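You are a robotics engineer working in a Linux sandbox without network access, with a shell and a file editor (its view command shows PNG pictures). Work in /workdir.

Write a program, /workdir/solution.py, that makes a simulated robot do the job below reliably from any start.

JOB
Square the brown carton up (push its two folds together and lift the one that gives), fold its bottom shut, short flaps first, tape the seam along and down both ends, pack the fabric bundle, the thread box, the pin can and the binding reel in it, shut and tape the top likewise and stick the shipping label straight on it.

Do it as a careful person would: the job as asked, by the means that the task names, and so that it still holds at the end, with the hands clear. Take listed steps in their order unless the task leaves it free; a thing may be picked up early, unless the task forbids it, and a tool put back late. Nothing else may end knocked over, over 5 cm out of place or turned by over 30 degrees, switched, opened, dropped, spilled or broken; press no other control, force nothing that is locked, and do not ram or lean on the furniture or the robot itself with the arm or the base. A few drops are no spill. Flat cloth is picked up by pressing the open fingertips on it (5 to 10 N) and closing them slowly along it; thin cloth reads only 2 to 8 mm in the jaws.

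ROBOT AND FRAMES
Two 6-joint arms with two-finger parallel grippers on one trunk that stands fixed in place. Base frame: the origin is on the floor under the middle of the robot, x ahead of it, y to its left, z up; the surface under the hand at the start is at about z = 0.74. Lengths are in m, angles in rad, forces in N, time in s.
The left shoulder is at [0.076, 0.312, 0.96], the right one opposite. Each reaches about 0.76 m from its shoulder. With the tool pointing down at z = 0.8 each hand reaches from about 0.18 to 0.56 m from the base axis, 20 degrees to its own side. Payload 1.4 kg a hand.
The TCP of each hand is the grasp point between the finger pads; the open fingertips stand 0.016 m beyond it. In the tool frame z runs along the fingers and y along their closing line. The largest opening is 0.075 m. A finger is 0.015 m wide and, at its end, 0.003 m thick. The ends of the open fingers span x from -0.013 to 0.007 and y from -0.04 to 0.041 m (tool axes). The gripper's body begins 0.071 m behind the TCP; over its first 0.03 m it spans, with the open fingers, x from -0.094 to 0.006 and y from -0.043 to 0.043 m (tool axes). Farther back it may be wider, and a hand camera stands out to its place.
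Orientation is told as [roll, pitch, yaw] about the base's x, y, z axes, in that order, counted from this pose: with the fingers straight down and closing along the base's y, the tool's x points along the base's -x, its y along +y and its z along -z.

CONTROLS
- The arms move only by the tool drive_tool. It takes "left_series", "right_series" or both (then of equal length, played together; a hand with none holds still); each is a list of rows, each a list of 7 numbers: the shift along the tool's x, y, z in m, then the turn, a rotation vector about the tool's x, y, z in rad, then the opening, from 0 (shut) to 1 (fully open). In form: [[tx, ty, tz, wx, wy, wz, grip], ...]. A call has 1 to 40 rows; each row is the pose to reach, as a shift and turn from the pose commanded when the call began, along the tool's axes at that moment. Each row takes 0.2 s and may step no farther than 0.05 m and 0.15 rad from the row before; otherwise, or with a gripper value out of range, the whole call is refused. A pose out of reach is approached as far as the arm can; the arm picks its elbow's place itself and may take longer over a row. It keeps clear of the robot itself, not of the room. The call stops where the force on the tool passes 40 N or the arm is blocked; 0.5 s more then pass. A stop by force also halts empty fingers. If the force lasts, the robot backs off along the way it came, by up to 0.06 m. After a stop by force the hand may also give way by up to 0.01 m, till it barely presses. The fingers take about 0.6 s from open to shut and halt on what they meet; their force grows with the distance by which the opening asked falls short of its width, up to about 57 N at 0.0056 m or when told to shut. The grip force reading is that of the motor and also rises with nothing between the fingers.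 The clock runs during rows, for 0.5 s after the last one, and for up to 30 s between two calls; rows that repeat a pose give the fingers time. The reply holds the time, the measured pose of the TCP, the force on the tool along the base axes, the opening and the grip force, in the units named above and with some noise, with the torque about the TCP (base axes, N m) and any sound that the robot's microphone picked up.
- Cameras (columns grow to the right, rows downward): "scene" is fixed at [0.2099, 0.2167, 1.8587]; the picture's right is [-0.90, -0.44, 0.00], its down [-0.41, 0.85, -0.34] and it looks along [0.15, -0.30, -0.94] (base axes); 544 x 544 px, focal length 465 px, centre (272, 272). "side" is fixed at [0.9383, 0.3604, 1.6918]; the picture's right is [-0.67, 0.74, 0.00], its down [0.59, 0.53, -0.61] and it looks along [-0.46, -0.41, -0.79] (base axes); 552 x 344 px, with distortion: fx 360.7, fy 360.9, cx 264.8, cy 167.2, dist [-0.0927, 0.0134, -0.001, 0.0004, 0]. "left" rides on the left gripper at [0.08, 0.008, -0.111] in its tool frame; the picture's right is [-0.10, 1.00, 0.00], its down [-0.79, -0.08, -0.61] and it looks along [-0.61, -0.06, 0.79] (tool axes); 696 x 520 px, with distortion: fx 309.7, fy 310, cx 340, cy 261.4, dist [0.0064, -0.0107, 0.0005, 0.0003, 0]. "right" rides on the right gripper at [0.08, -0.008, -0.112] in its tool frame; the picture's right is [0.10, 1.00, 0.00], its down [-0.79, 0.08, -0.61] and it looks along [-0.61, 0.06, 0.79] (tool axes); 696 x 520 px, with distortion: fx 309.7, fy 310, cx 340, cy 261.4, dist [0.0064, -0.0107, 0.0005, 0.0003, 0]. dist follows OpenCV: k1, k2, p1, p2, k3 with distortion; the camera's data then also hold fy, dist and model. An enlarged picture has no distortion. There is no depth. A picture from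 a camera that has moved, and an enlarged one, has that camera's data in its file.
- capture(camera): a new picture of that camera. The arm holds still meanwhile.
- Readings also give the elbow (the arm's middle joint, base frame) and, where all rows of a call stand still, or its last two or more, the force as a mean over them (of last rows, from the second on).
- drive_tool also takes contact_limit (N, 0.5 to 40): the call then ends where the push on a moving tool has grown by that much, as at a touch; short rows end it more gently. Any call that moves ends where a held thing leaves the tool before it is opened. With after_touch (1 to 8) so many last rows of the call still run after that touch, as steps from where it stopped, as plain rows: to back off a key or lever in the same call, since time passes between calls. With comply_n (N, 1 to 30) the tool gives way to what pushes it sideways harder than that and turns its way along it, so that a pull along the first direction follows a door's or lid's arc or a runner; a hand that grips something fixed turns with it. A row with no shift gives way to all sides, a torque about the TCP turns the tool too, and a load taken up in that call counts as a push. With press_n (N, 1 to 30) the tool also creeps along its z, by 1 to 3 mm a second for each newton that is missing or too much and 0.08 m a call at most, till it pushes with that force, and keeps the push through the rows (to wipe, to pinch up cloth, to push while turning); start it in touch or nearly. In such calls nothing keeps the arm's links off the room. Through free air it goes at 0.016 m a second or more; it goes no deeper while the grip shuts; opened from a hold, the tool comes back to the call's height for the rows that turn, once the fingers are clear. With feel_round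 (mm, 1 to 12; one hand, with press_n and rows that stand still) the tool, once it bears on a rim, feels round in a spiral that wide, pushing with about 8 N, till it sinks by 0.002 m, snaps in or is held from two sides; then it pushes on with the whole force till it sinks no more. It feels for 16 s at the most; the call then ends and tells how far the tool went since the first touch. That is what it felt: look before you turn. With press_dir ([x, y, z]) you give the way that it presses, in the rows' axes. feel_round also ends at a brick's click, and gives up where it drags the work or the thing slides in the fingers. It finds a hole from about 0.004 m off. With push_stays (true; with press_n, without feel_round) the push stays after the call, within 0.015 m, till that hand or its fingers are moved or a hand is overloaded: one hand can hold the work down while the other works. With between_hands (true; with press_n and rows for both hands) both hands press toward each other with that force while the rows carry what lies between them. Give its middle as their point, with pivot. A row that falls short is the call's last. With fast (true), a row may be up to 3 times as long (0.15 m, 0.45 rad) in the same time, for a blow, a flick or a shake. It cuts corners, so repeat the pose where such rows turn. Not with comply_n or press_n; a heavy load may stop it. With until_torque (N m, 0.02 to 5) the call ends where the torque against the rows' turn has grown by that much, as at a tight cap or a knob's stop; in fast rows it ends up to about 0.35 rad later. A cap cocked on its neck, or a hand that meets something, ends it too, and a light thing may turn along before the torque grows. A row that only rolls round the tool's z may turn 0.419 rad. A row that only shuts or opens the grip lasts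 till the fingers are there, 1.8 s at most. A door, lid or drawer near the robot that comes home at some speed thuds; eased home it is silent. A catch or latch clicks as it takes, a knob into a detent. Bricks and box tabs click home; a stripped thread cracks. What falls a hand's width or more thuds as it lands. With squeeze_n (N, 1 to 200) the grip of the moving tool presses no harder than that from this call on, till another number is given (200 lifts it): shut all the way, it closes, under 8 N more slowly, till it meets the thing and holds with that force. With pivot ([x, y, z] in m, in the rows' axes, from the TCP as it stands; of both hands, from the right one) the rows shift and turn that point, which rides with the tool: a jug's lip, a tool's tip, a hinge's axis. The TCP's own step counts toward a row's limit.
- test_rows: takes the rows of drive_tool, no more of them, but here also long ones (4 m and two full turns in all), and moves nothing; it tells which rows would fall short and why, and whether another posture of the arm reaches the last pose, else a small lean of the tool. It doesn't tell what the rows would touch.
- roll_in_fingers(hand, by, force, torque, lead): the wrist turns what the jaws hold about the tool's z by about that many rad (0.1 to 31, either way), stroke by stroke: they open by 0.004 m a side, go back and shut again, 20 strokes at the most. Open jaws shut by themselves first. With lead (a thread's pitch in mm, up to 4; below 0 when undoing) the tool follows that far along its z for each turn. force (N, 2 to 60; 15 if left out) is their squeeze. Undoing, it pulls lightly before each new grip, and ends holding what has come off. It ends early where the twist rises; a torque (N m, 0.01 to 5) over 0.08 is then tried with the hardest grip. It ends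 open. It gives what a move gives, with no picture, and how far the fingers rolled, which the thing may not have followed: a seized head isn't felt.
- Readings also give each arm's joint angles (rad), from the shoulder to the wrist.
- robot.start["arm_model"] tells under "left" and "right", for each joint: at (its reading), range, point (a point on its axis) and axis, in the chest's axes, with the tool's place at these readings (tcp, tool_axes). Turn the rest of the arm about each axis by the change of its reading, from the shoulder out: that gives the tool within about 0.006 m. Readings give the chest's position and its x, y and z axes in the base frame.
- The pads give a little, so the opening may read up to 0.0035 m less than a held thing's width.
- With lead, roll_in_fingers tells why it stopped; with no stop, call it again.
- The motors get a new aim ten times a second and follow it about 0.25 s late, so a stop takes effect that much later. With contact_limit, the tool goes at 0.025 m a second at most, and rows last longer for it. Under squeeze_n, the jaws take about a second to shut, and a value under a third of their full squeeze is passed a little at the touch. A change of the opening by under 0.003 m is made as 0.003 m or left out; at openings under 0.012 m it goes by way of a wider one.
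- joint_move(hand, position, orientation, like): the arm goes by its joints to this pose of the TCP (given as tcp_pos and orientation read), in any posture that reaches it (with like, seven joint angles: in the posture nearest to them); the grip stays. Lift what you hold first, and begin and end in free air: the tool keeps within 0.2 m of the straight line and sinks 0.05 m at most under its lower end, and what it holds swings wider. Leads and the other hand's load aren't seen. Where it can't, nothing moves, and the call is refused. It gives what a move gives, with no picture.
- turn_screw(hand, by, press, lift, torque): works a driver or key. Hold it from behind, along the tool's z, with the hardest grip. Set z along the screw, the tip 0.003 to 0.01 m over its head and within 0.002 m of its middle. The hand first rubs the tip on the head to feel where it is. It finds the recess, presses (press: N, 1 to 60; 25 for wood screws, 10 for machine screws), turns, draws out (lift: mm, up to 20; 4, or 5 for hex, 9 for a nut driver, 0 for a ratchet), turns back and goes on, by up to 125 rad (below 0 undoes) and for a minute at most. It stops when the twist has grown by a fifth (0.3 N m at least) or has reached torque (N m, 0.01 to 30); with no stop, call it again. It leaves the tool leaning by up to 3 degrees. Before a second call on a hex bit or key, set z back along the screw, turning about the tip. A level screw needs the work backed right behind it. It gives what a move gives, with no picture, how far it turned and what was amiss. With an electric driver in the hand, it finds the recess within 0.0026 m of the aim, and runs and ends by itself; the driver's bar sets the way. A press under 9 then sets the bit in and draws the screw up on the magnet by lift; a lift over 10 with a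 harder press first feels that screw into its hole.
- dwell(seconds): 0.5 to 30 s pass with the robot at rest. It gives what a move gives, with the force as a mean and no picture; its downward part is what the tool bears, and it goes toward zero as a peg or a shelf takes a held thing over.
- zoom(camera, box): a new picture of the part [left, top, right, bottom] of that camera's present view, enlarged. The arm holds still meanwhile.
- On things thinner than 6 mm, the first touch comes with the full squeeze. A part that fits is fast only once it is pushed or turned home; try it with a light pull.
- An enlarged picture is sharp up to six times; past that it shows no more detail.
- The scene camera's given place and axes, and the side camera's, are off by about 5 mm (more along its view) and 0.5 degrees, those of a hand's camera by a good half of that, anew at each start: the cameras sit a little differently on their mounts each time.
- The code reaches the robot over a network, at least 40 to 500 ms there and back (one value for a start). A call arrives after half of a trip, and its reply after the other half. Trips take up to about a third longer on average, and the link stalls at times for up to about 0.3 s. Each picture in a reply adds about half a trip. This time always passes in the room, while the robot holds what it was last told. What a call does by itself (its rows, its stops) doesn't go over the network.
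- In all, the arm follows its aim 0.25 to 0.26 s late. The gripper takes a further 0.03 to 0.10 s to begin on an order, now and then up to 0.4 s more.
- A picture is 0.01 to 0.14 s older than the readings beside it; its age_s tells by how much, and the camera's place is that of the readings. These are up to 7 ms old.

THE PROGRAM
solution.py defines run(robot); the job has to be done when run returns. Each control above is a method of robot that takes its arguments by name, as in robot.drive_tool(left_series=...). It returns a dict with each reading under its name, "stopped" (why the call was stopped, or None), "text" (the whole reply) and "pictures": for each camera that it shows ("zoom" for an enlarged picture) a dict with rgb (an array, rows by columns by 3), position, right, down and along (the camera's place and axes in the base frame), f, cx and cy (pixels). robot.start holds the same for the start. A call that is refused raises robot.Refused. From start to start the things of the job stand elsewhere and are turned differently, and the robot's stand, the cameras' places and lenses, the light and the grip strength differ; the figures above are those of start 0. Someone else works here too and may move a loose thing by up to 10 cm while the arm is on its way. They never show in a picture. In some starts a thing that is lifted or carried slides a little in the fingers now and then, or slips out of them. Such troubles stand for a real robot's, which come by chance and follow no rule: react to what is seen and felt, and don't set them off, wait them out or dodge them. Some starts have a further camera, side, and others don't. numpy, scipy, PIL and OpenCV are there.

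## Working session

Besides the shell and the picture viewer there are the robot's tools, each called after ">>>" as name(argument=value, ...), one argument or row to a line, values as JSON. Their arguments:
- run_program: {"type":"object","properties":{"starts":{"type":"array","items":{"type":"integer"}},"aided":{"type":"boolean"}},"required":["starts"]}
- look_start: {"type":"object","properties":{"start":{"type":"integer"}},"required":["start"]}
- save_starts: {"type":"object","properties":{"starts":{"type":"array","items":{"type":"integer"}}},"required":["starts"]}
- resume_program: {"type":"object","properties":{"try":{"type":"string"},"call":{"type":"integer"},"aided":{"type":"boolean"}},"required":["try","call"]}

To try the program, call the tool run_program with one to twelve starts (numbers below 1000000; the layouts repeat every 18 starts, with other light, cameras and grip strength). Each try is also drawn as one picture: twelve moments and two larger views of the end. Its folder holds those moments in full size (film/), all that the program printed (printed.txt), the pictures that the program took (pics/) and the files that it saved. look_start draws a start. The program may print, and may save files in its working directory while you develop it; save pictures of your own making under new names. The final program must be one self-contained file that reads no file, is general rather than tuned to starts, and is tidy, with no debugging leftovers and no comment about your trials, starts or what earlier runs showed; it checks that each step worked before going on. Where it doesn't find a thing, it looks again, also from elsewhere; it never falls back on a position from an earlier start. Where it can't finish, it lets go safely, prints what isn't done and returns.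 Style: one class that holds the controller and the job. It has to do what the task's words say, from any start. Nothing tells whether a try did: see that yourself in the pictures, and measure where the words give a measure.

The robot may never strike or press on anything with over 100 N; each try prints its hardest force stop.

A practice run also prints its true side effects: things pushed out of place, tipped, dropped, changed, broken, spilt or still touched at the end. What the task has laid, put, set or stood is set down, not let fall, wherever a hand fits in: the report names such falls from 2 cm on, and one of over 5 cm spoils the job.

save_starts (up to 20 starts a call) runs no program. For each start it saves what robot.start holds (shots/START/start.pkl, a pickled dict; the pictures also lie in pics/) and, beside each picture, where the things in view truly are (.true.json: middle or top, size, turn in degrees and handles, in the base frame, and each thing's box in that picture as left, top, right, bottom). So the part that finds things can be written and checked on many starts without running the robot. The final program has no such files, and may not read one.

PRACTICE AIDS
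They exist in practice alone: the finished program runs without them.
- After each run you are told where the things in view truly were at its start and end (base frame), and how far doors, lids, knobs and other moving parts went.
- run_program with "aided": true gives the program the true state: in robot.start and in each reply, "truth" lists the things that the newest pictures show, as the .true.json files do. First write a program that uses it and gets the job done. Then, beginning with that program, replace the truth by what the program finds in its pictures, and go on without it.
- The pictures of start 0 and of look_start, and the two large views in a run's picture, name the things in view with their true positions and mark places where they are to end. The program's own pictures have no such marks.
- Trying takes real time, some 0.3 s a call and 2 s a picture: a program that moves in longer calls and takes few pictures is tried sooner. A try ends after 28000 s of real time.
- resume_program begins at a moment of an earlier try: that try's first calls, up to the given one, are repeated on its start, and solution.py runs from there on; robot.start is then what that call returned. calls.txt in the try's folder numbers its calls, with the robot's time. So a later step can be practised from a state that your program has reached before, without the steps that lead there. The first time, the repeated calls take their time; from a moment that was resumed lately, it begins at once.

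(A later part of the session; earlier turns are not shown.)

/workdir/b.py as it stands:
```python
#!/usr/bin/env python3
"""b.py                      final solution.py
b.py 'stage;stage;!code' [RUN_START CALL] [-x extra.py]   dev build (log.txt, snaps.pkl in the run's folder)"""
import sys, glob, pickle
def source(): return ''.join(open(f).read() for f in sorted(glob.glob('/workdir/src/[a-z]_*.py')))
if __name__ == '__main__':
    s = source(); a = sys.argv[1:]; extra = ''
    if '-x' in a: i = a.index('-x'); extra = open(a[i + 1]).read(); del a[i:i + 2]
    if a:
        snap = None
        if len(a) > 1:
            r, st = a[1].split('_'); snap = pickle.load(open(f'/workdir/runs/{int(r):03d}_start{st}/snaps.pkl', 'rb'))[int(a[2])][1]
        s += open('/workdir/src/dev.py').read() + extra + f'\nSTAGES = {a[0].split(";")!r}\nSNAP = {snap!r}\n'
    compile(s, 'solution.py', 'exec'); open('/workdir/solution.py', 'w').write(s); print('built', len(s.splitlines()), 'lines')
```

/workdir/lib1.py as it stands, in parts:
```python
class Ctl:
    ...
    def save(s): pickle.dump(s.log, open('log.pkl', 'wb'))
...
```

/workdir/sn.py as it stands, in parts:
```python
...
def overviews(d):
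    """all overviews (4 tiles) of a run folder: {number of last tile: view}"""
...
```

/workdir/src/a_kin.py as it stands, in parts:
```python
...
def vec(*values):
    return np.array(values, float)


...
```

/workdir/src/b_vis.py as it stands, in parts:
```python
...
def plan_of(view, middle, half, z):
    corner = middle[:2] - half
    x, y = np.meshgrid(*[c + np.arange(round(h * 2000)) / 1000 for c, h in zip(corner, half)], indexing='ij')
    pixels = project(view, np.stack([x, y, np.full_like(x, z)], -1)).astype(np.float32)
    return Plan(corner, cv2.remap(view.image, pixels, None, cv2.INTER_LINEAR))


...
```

```bash
cd /workdir && export OMP_NUM_THREADS=1 && cmp solution.py final_096.py && echo same && cat t_packed.py && echo ---- && cat t_done.py && python3 t_packed.py '097_*' && cp v/m.png v/packed097.png && python3 t_done.py '097_*' && cp v/m.png v/done097.png && ls -la v/packed097.png v/done097.png
```

```text
same
from sn import *
import sys
T=[]
for d in sorted(sum([glob.glob('runs/'+a) for a in sys.argv[1:]],[])):
    o=overviews(d)
    for k in sorted(o)[::-1][6:]:
        pl=plan_of(o[k](),vec(.47,-.05,0),vec(.17,.17),TABLE+.06); r,g,b,l=shares(pl.image)
        if ((b-g>.025)&(r-g>.08)).sum()+(g-np.maximum(r,b)>.025).sum()+((b-g>.06)&(g>r)).sum()>150: break
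    im=cv2.resize(np.clip(pl.image[::-1,::-1]*190,0,255).astype(np.uint8),(400,400)); cv2.putText(im,d[-3:],(5,22),0,.8,(255,0,0),2); T.append(im)
T+=[T[0]*0]*(-len(T)%4)
Image.fromarray(np.vstack([np.hstack(T[i:i+4]) for i in range(0,len(T),4)])).save('v/m.png')
----
from sn import *
import sys
T=[]
def tile(v,z,t):
    im=cv2.resize(np.clip(plan_of(v,vec(.46,-.05,0),vec(.18,.18),z).image[::-1,::-1]*190,0,255).astype(np.uint8),(300,300),interpolation=cv2.INTER_AREA); cv2.putText(im,t,(5,18),0,.6,(255,0,0),2); return im
for d in sorted(sum([glob.glob('runs/'+a) for a in sys.argv[1:]],[])):
    o=overviews(d)
    for k in sorted(o)[9:]:
        v=o[k](); r,g,b,l=shares(plan_of(v,vec(.46,-.05,0),vec(.12,.12),.9).image)
        if ((r>.49)&(b<.17)&(l>.4)).sum()>4500: break
    T+=[tile(v,.89,d[-3:]+' bottom'),tile(picture([f for f in sorted(glob.glob(d+'/pics/*_zoom.png'))][-2]),.82,d[-3:]+' end')]
T+=[T[0]*0]*(-len(T)%6)
Image.fromarray(np.vstack([np.hstack(T[i:i+6]) for i in range(0,len(T),6)])).save('v/m.png')
-rw-r--r-- 1 agent agent 2588907 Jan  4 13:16 v/done097.png
-rw-r--r-- 1 agent agent 2137744 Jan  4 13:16 v/packed097.png
```

View /workdir/v/packed097.png

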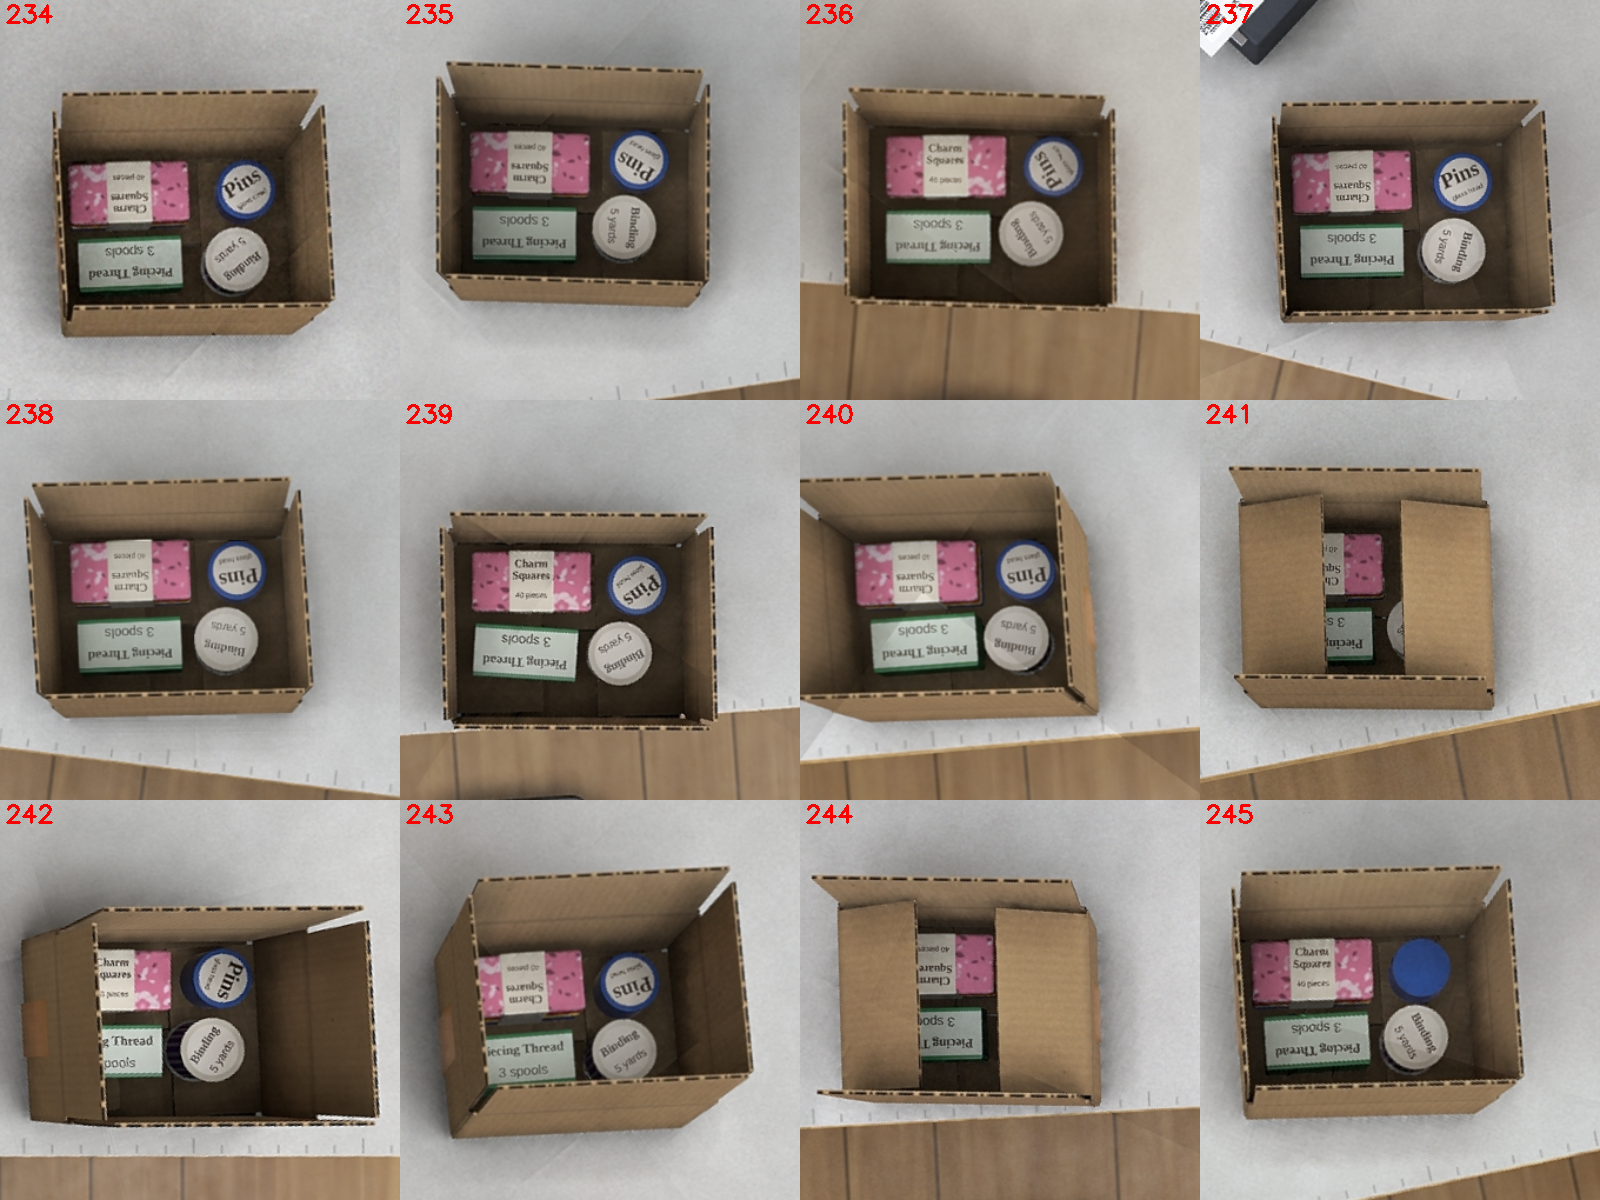

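View /workdir/v/done097.png

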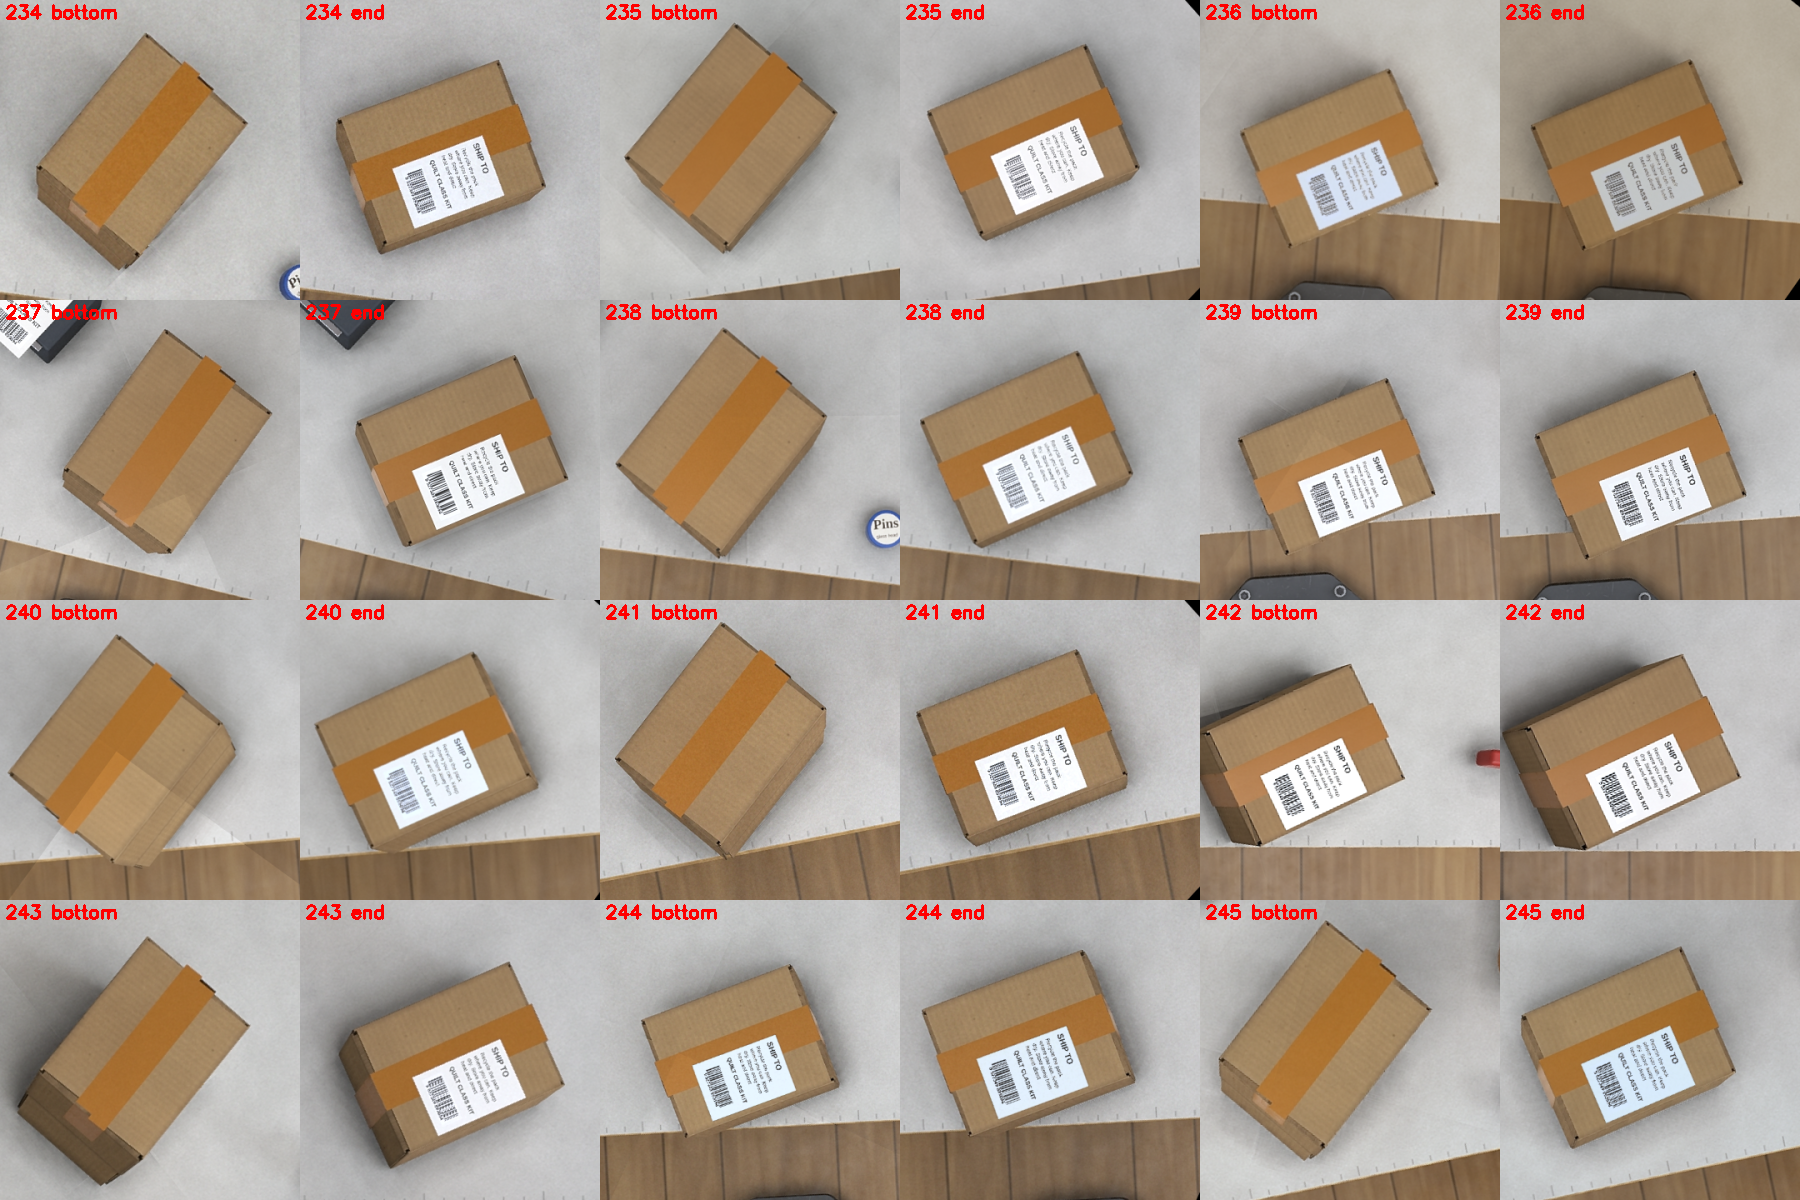

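```bash
cd /workdir && export OMP_NUM_THREADS=1 && cat > t_gap.py <<'EOF'
from sn import *
import sys
for s in sys.argv[1:]:
    d=glob.glob('runs/097_*'+s)[0]
    o=overviews(d); T=[]
    for k in sorted(o):
        pl=plan_of(o[k](),vec(.46,-.05,0),vec(.19,.19),.86)
        im=cv2.resize(np.clip(pl.image[::-1,::-1]*190,0,255).astype(np.uint8),(200,200),interpolation=cv2.INTER_AREA); cv2.putText(im,f'{s} {k}',(3,14),0,.5,(255,0,0),1); T.append(im)
    T+=[T[0]*0]*(-len(T)%9)
    Image.fromarray(np.vstack([np.hstack(T[i:i+9]) for i in range(0,len(T),9)])).save(f'v/all{s}.png')
    print(s,len(o))
EOF
python3 t_gap.py 236 239 241 242 244; for s in 236 243 245; do echo "== $s"; cat runs/097_*$s/printed.txt; ls runs/097_*$s; done
```

```text
236 26
239 25
241 27
242 25
244 30
== 236
Trying again, as a thing has slipped out of the jaws.
calls.txt
film
film.png
pics
printed.txt
solution.py
== 243
Trying again, as a thing has slipped out of the jaws.
calls.txt
film
film.png
pics
printed.txt
solution.py
== 245
Trying again, as a thing has slipped out of the jaws.
calls.txt
film
film.png
pics
printed.txt
solution.py
```

View /workdir/v/all236.png

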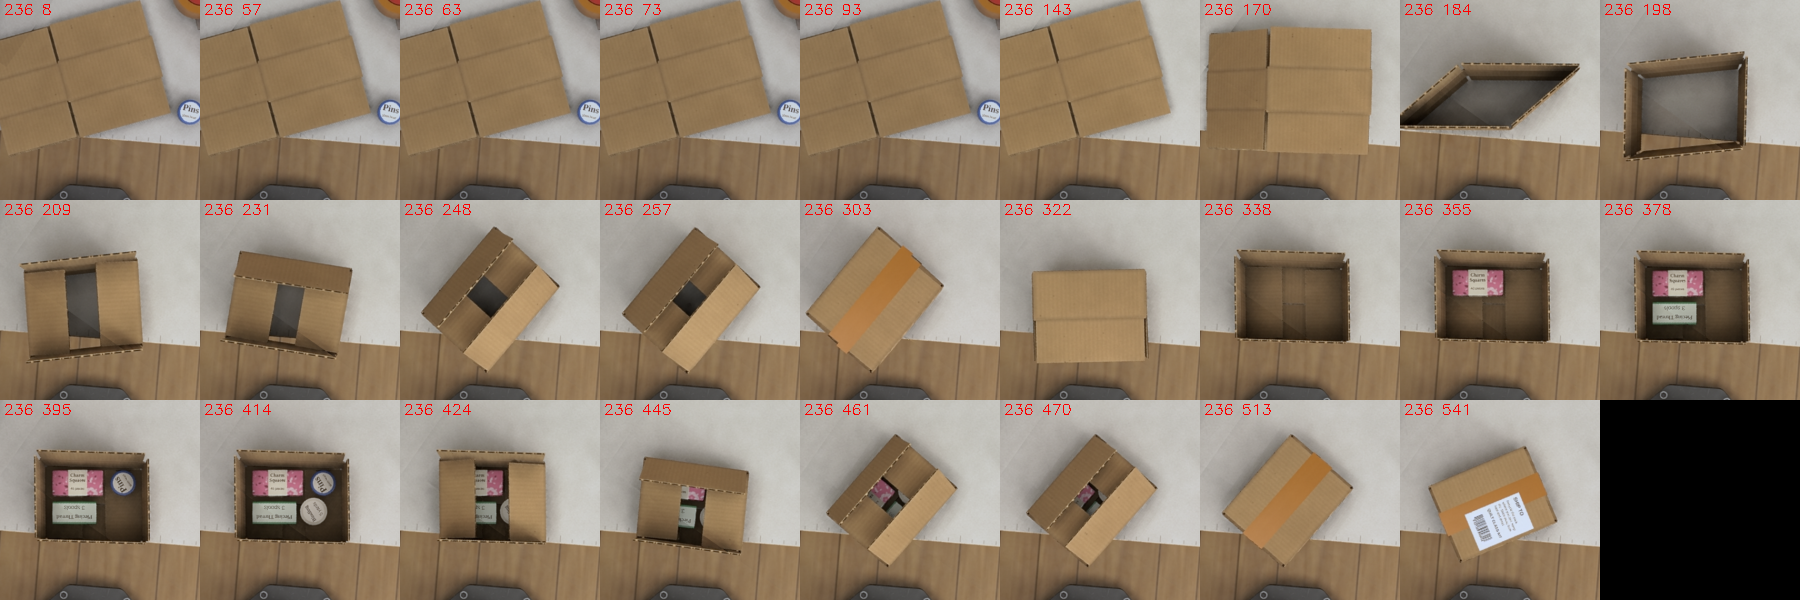

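View /workdir/v/all239.png

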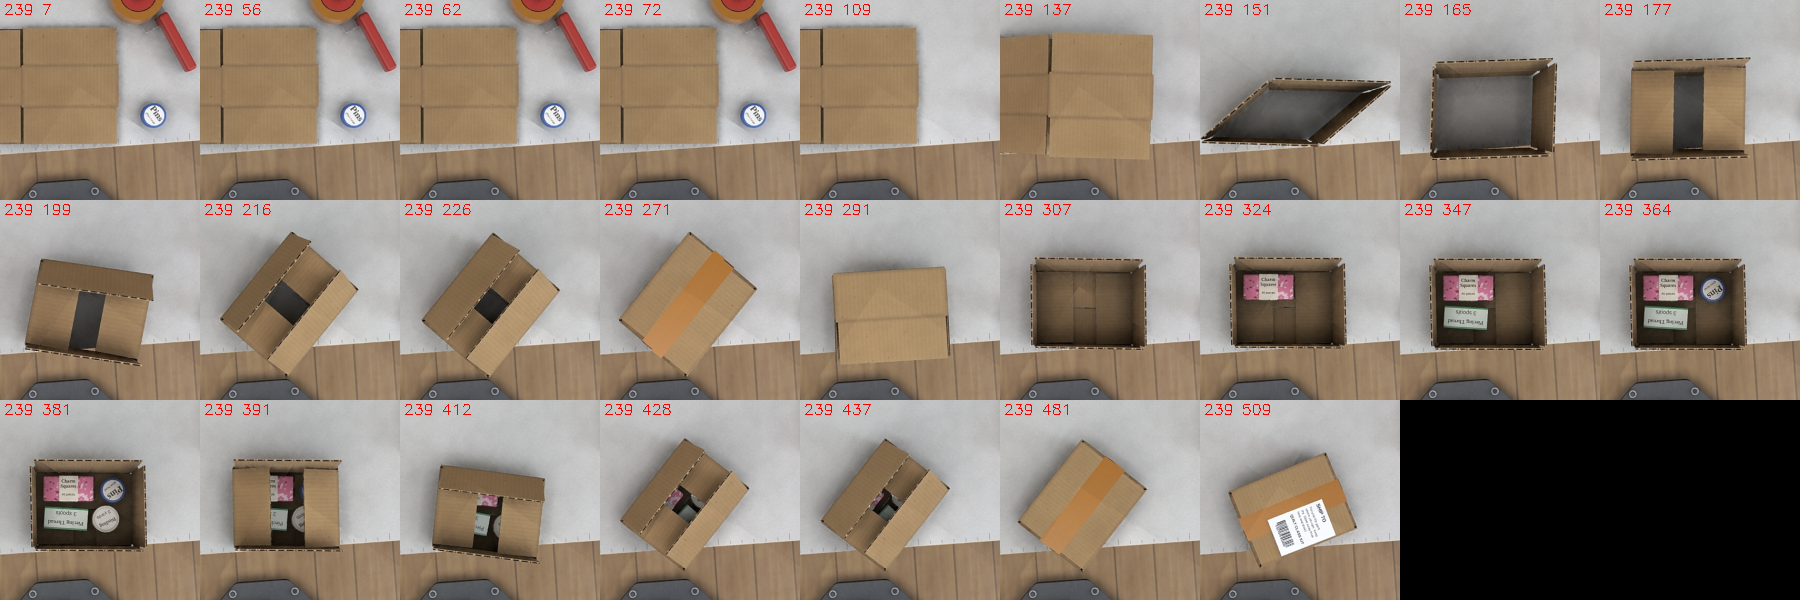

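View /workdir/v/all241.png

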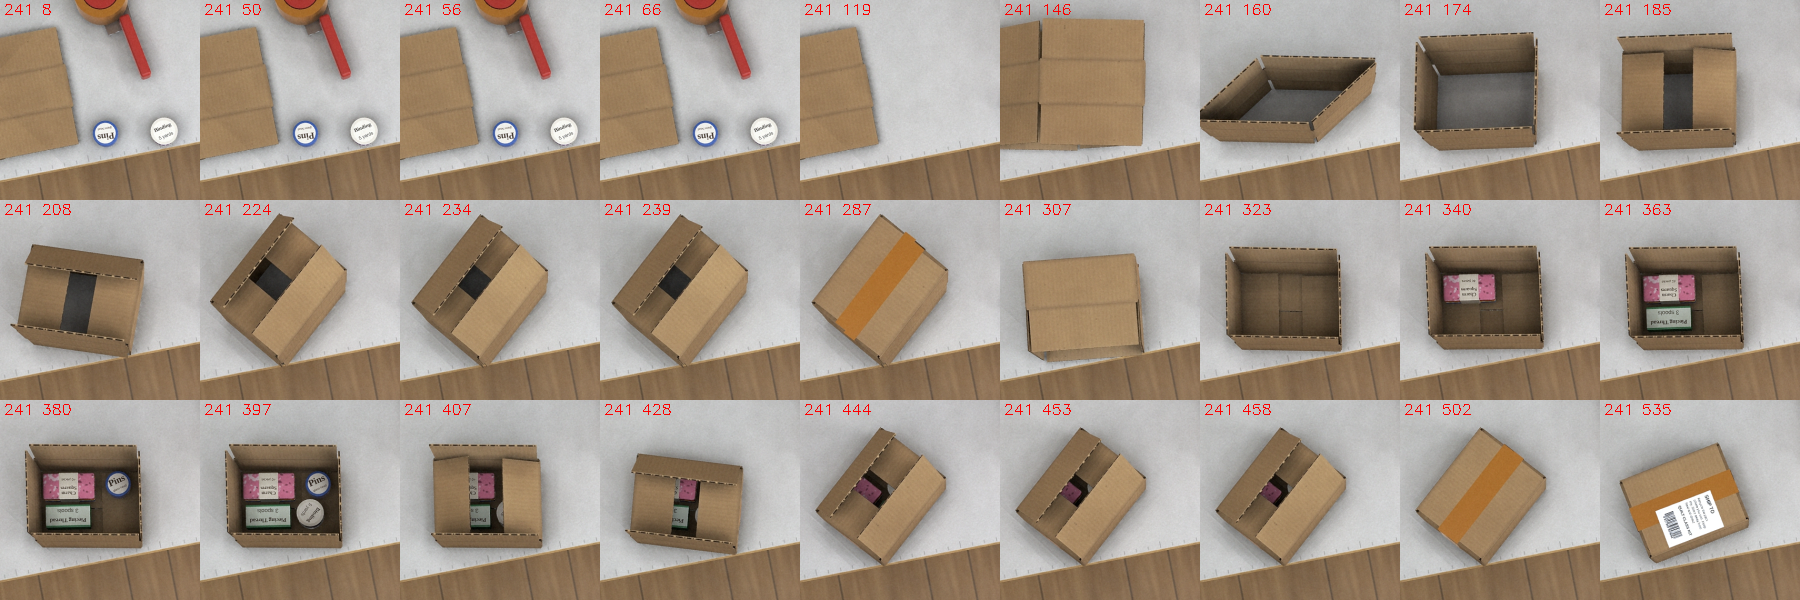

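View /workdir/v/all242.png

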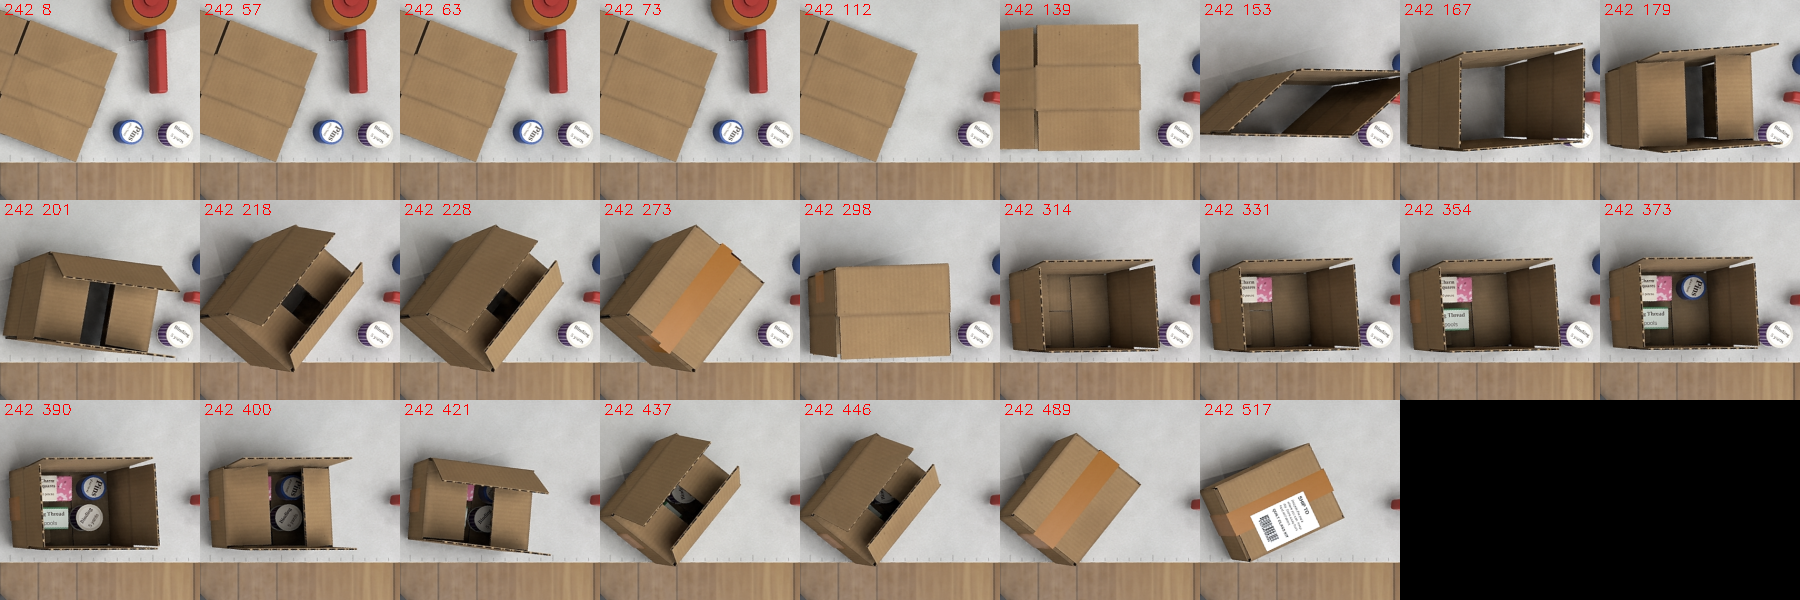

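View /workdir/v/all244.png

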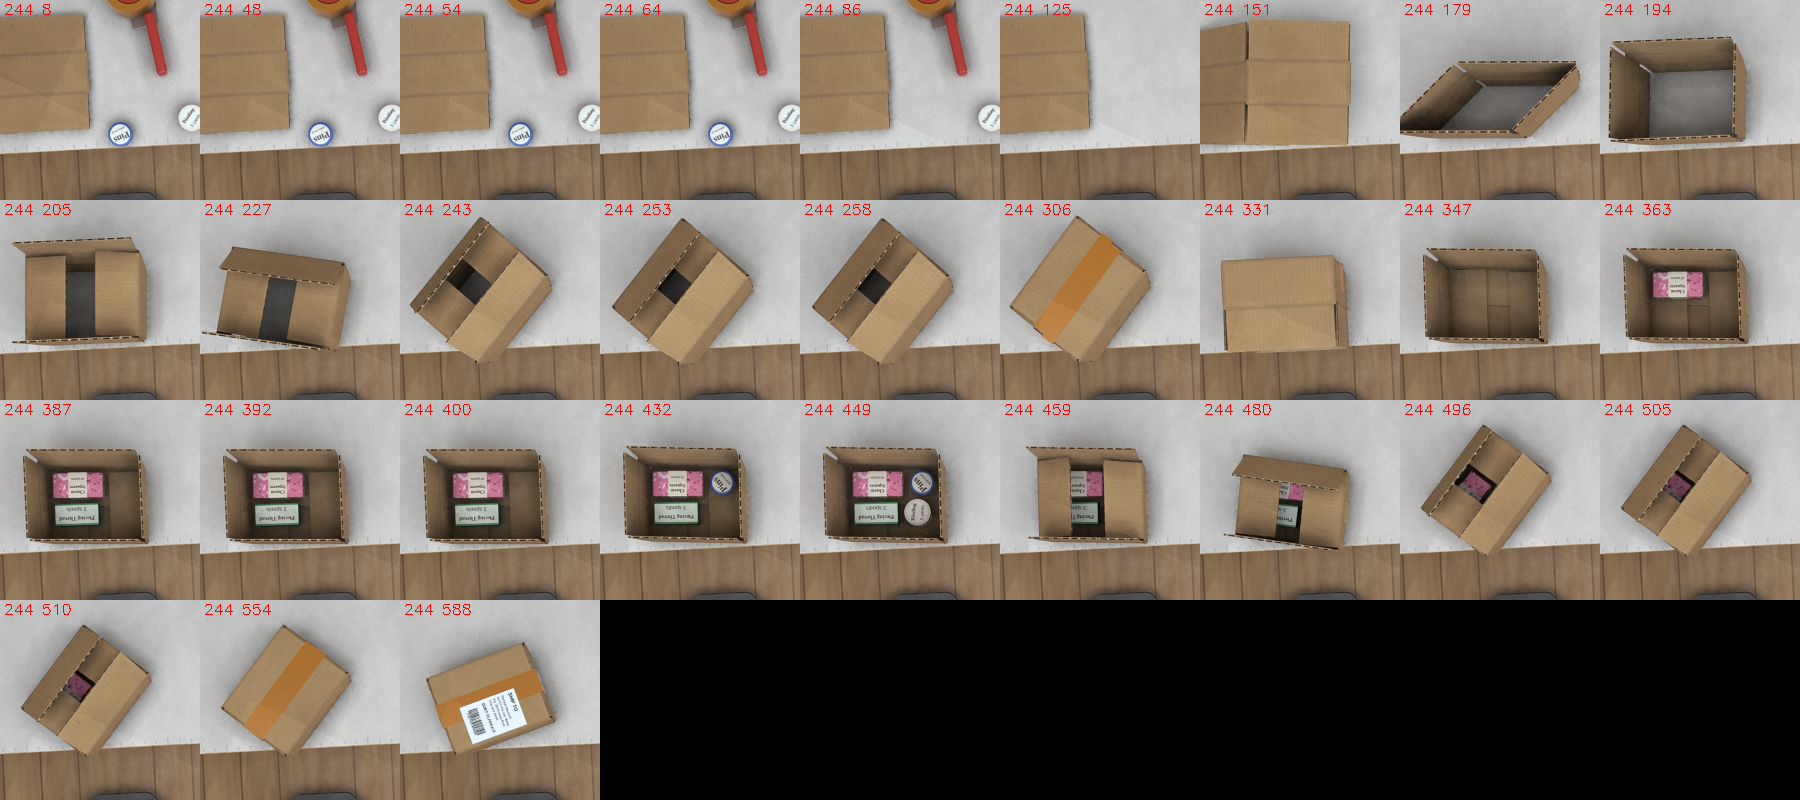

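```bash
cd /workdir && export OMP_NUM_THREADS=1 && md5sum solution.py runs/096_*/solution.py runs/097_*/solution.py | awk '{print $1}' | sort | uniq -c && cat > t_slip.py <<'EOF'
from sn import *
import sys
for s in sys.argv[1:]:
    d=glob.glob('runs/097_*'+s)[0]
    o=overviews(d); T=[]
    for k in sorted(o):
        pl=plan_of(o[k](),vec(.55,-.17,0),vec(.30,.42),.77)
        im=cv2.resize(np.clip(pl.image[::-1,::-1]*190,0,255).astype(np.uint8),(322,230),interpolation=cv2.INTER_AREA); cv2.putText(im,f'{s} {k}',(3,14),0,.5,(255,0,0),1); T.append(im)
    T+=[T[0]*0]*(-len(T)%6)
    Image.fromarray(np.vstack([np.hstack(T[i:i+6]) for i in range(0,len(T),6)])).save(f'v/slip{s}.png')
EOF
python3 t_slip.py 236 243 245
```

```text
     25 c3e038b97430a887b8e8649ce4728fe9
```

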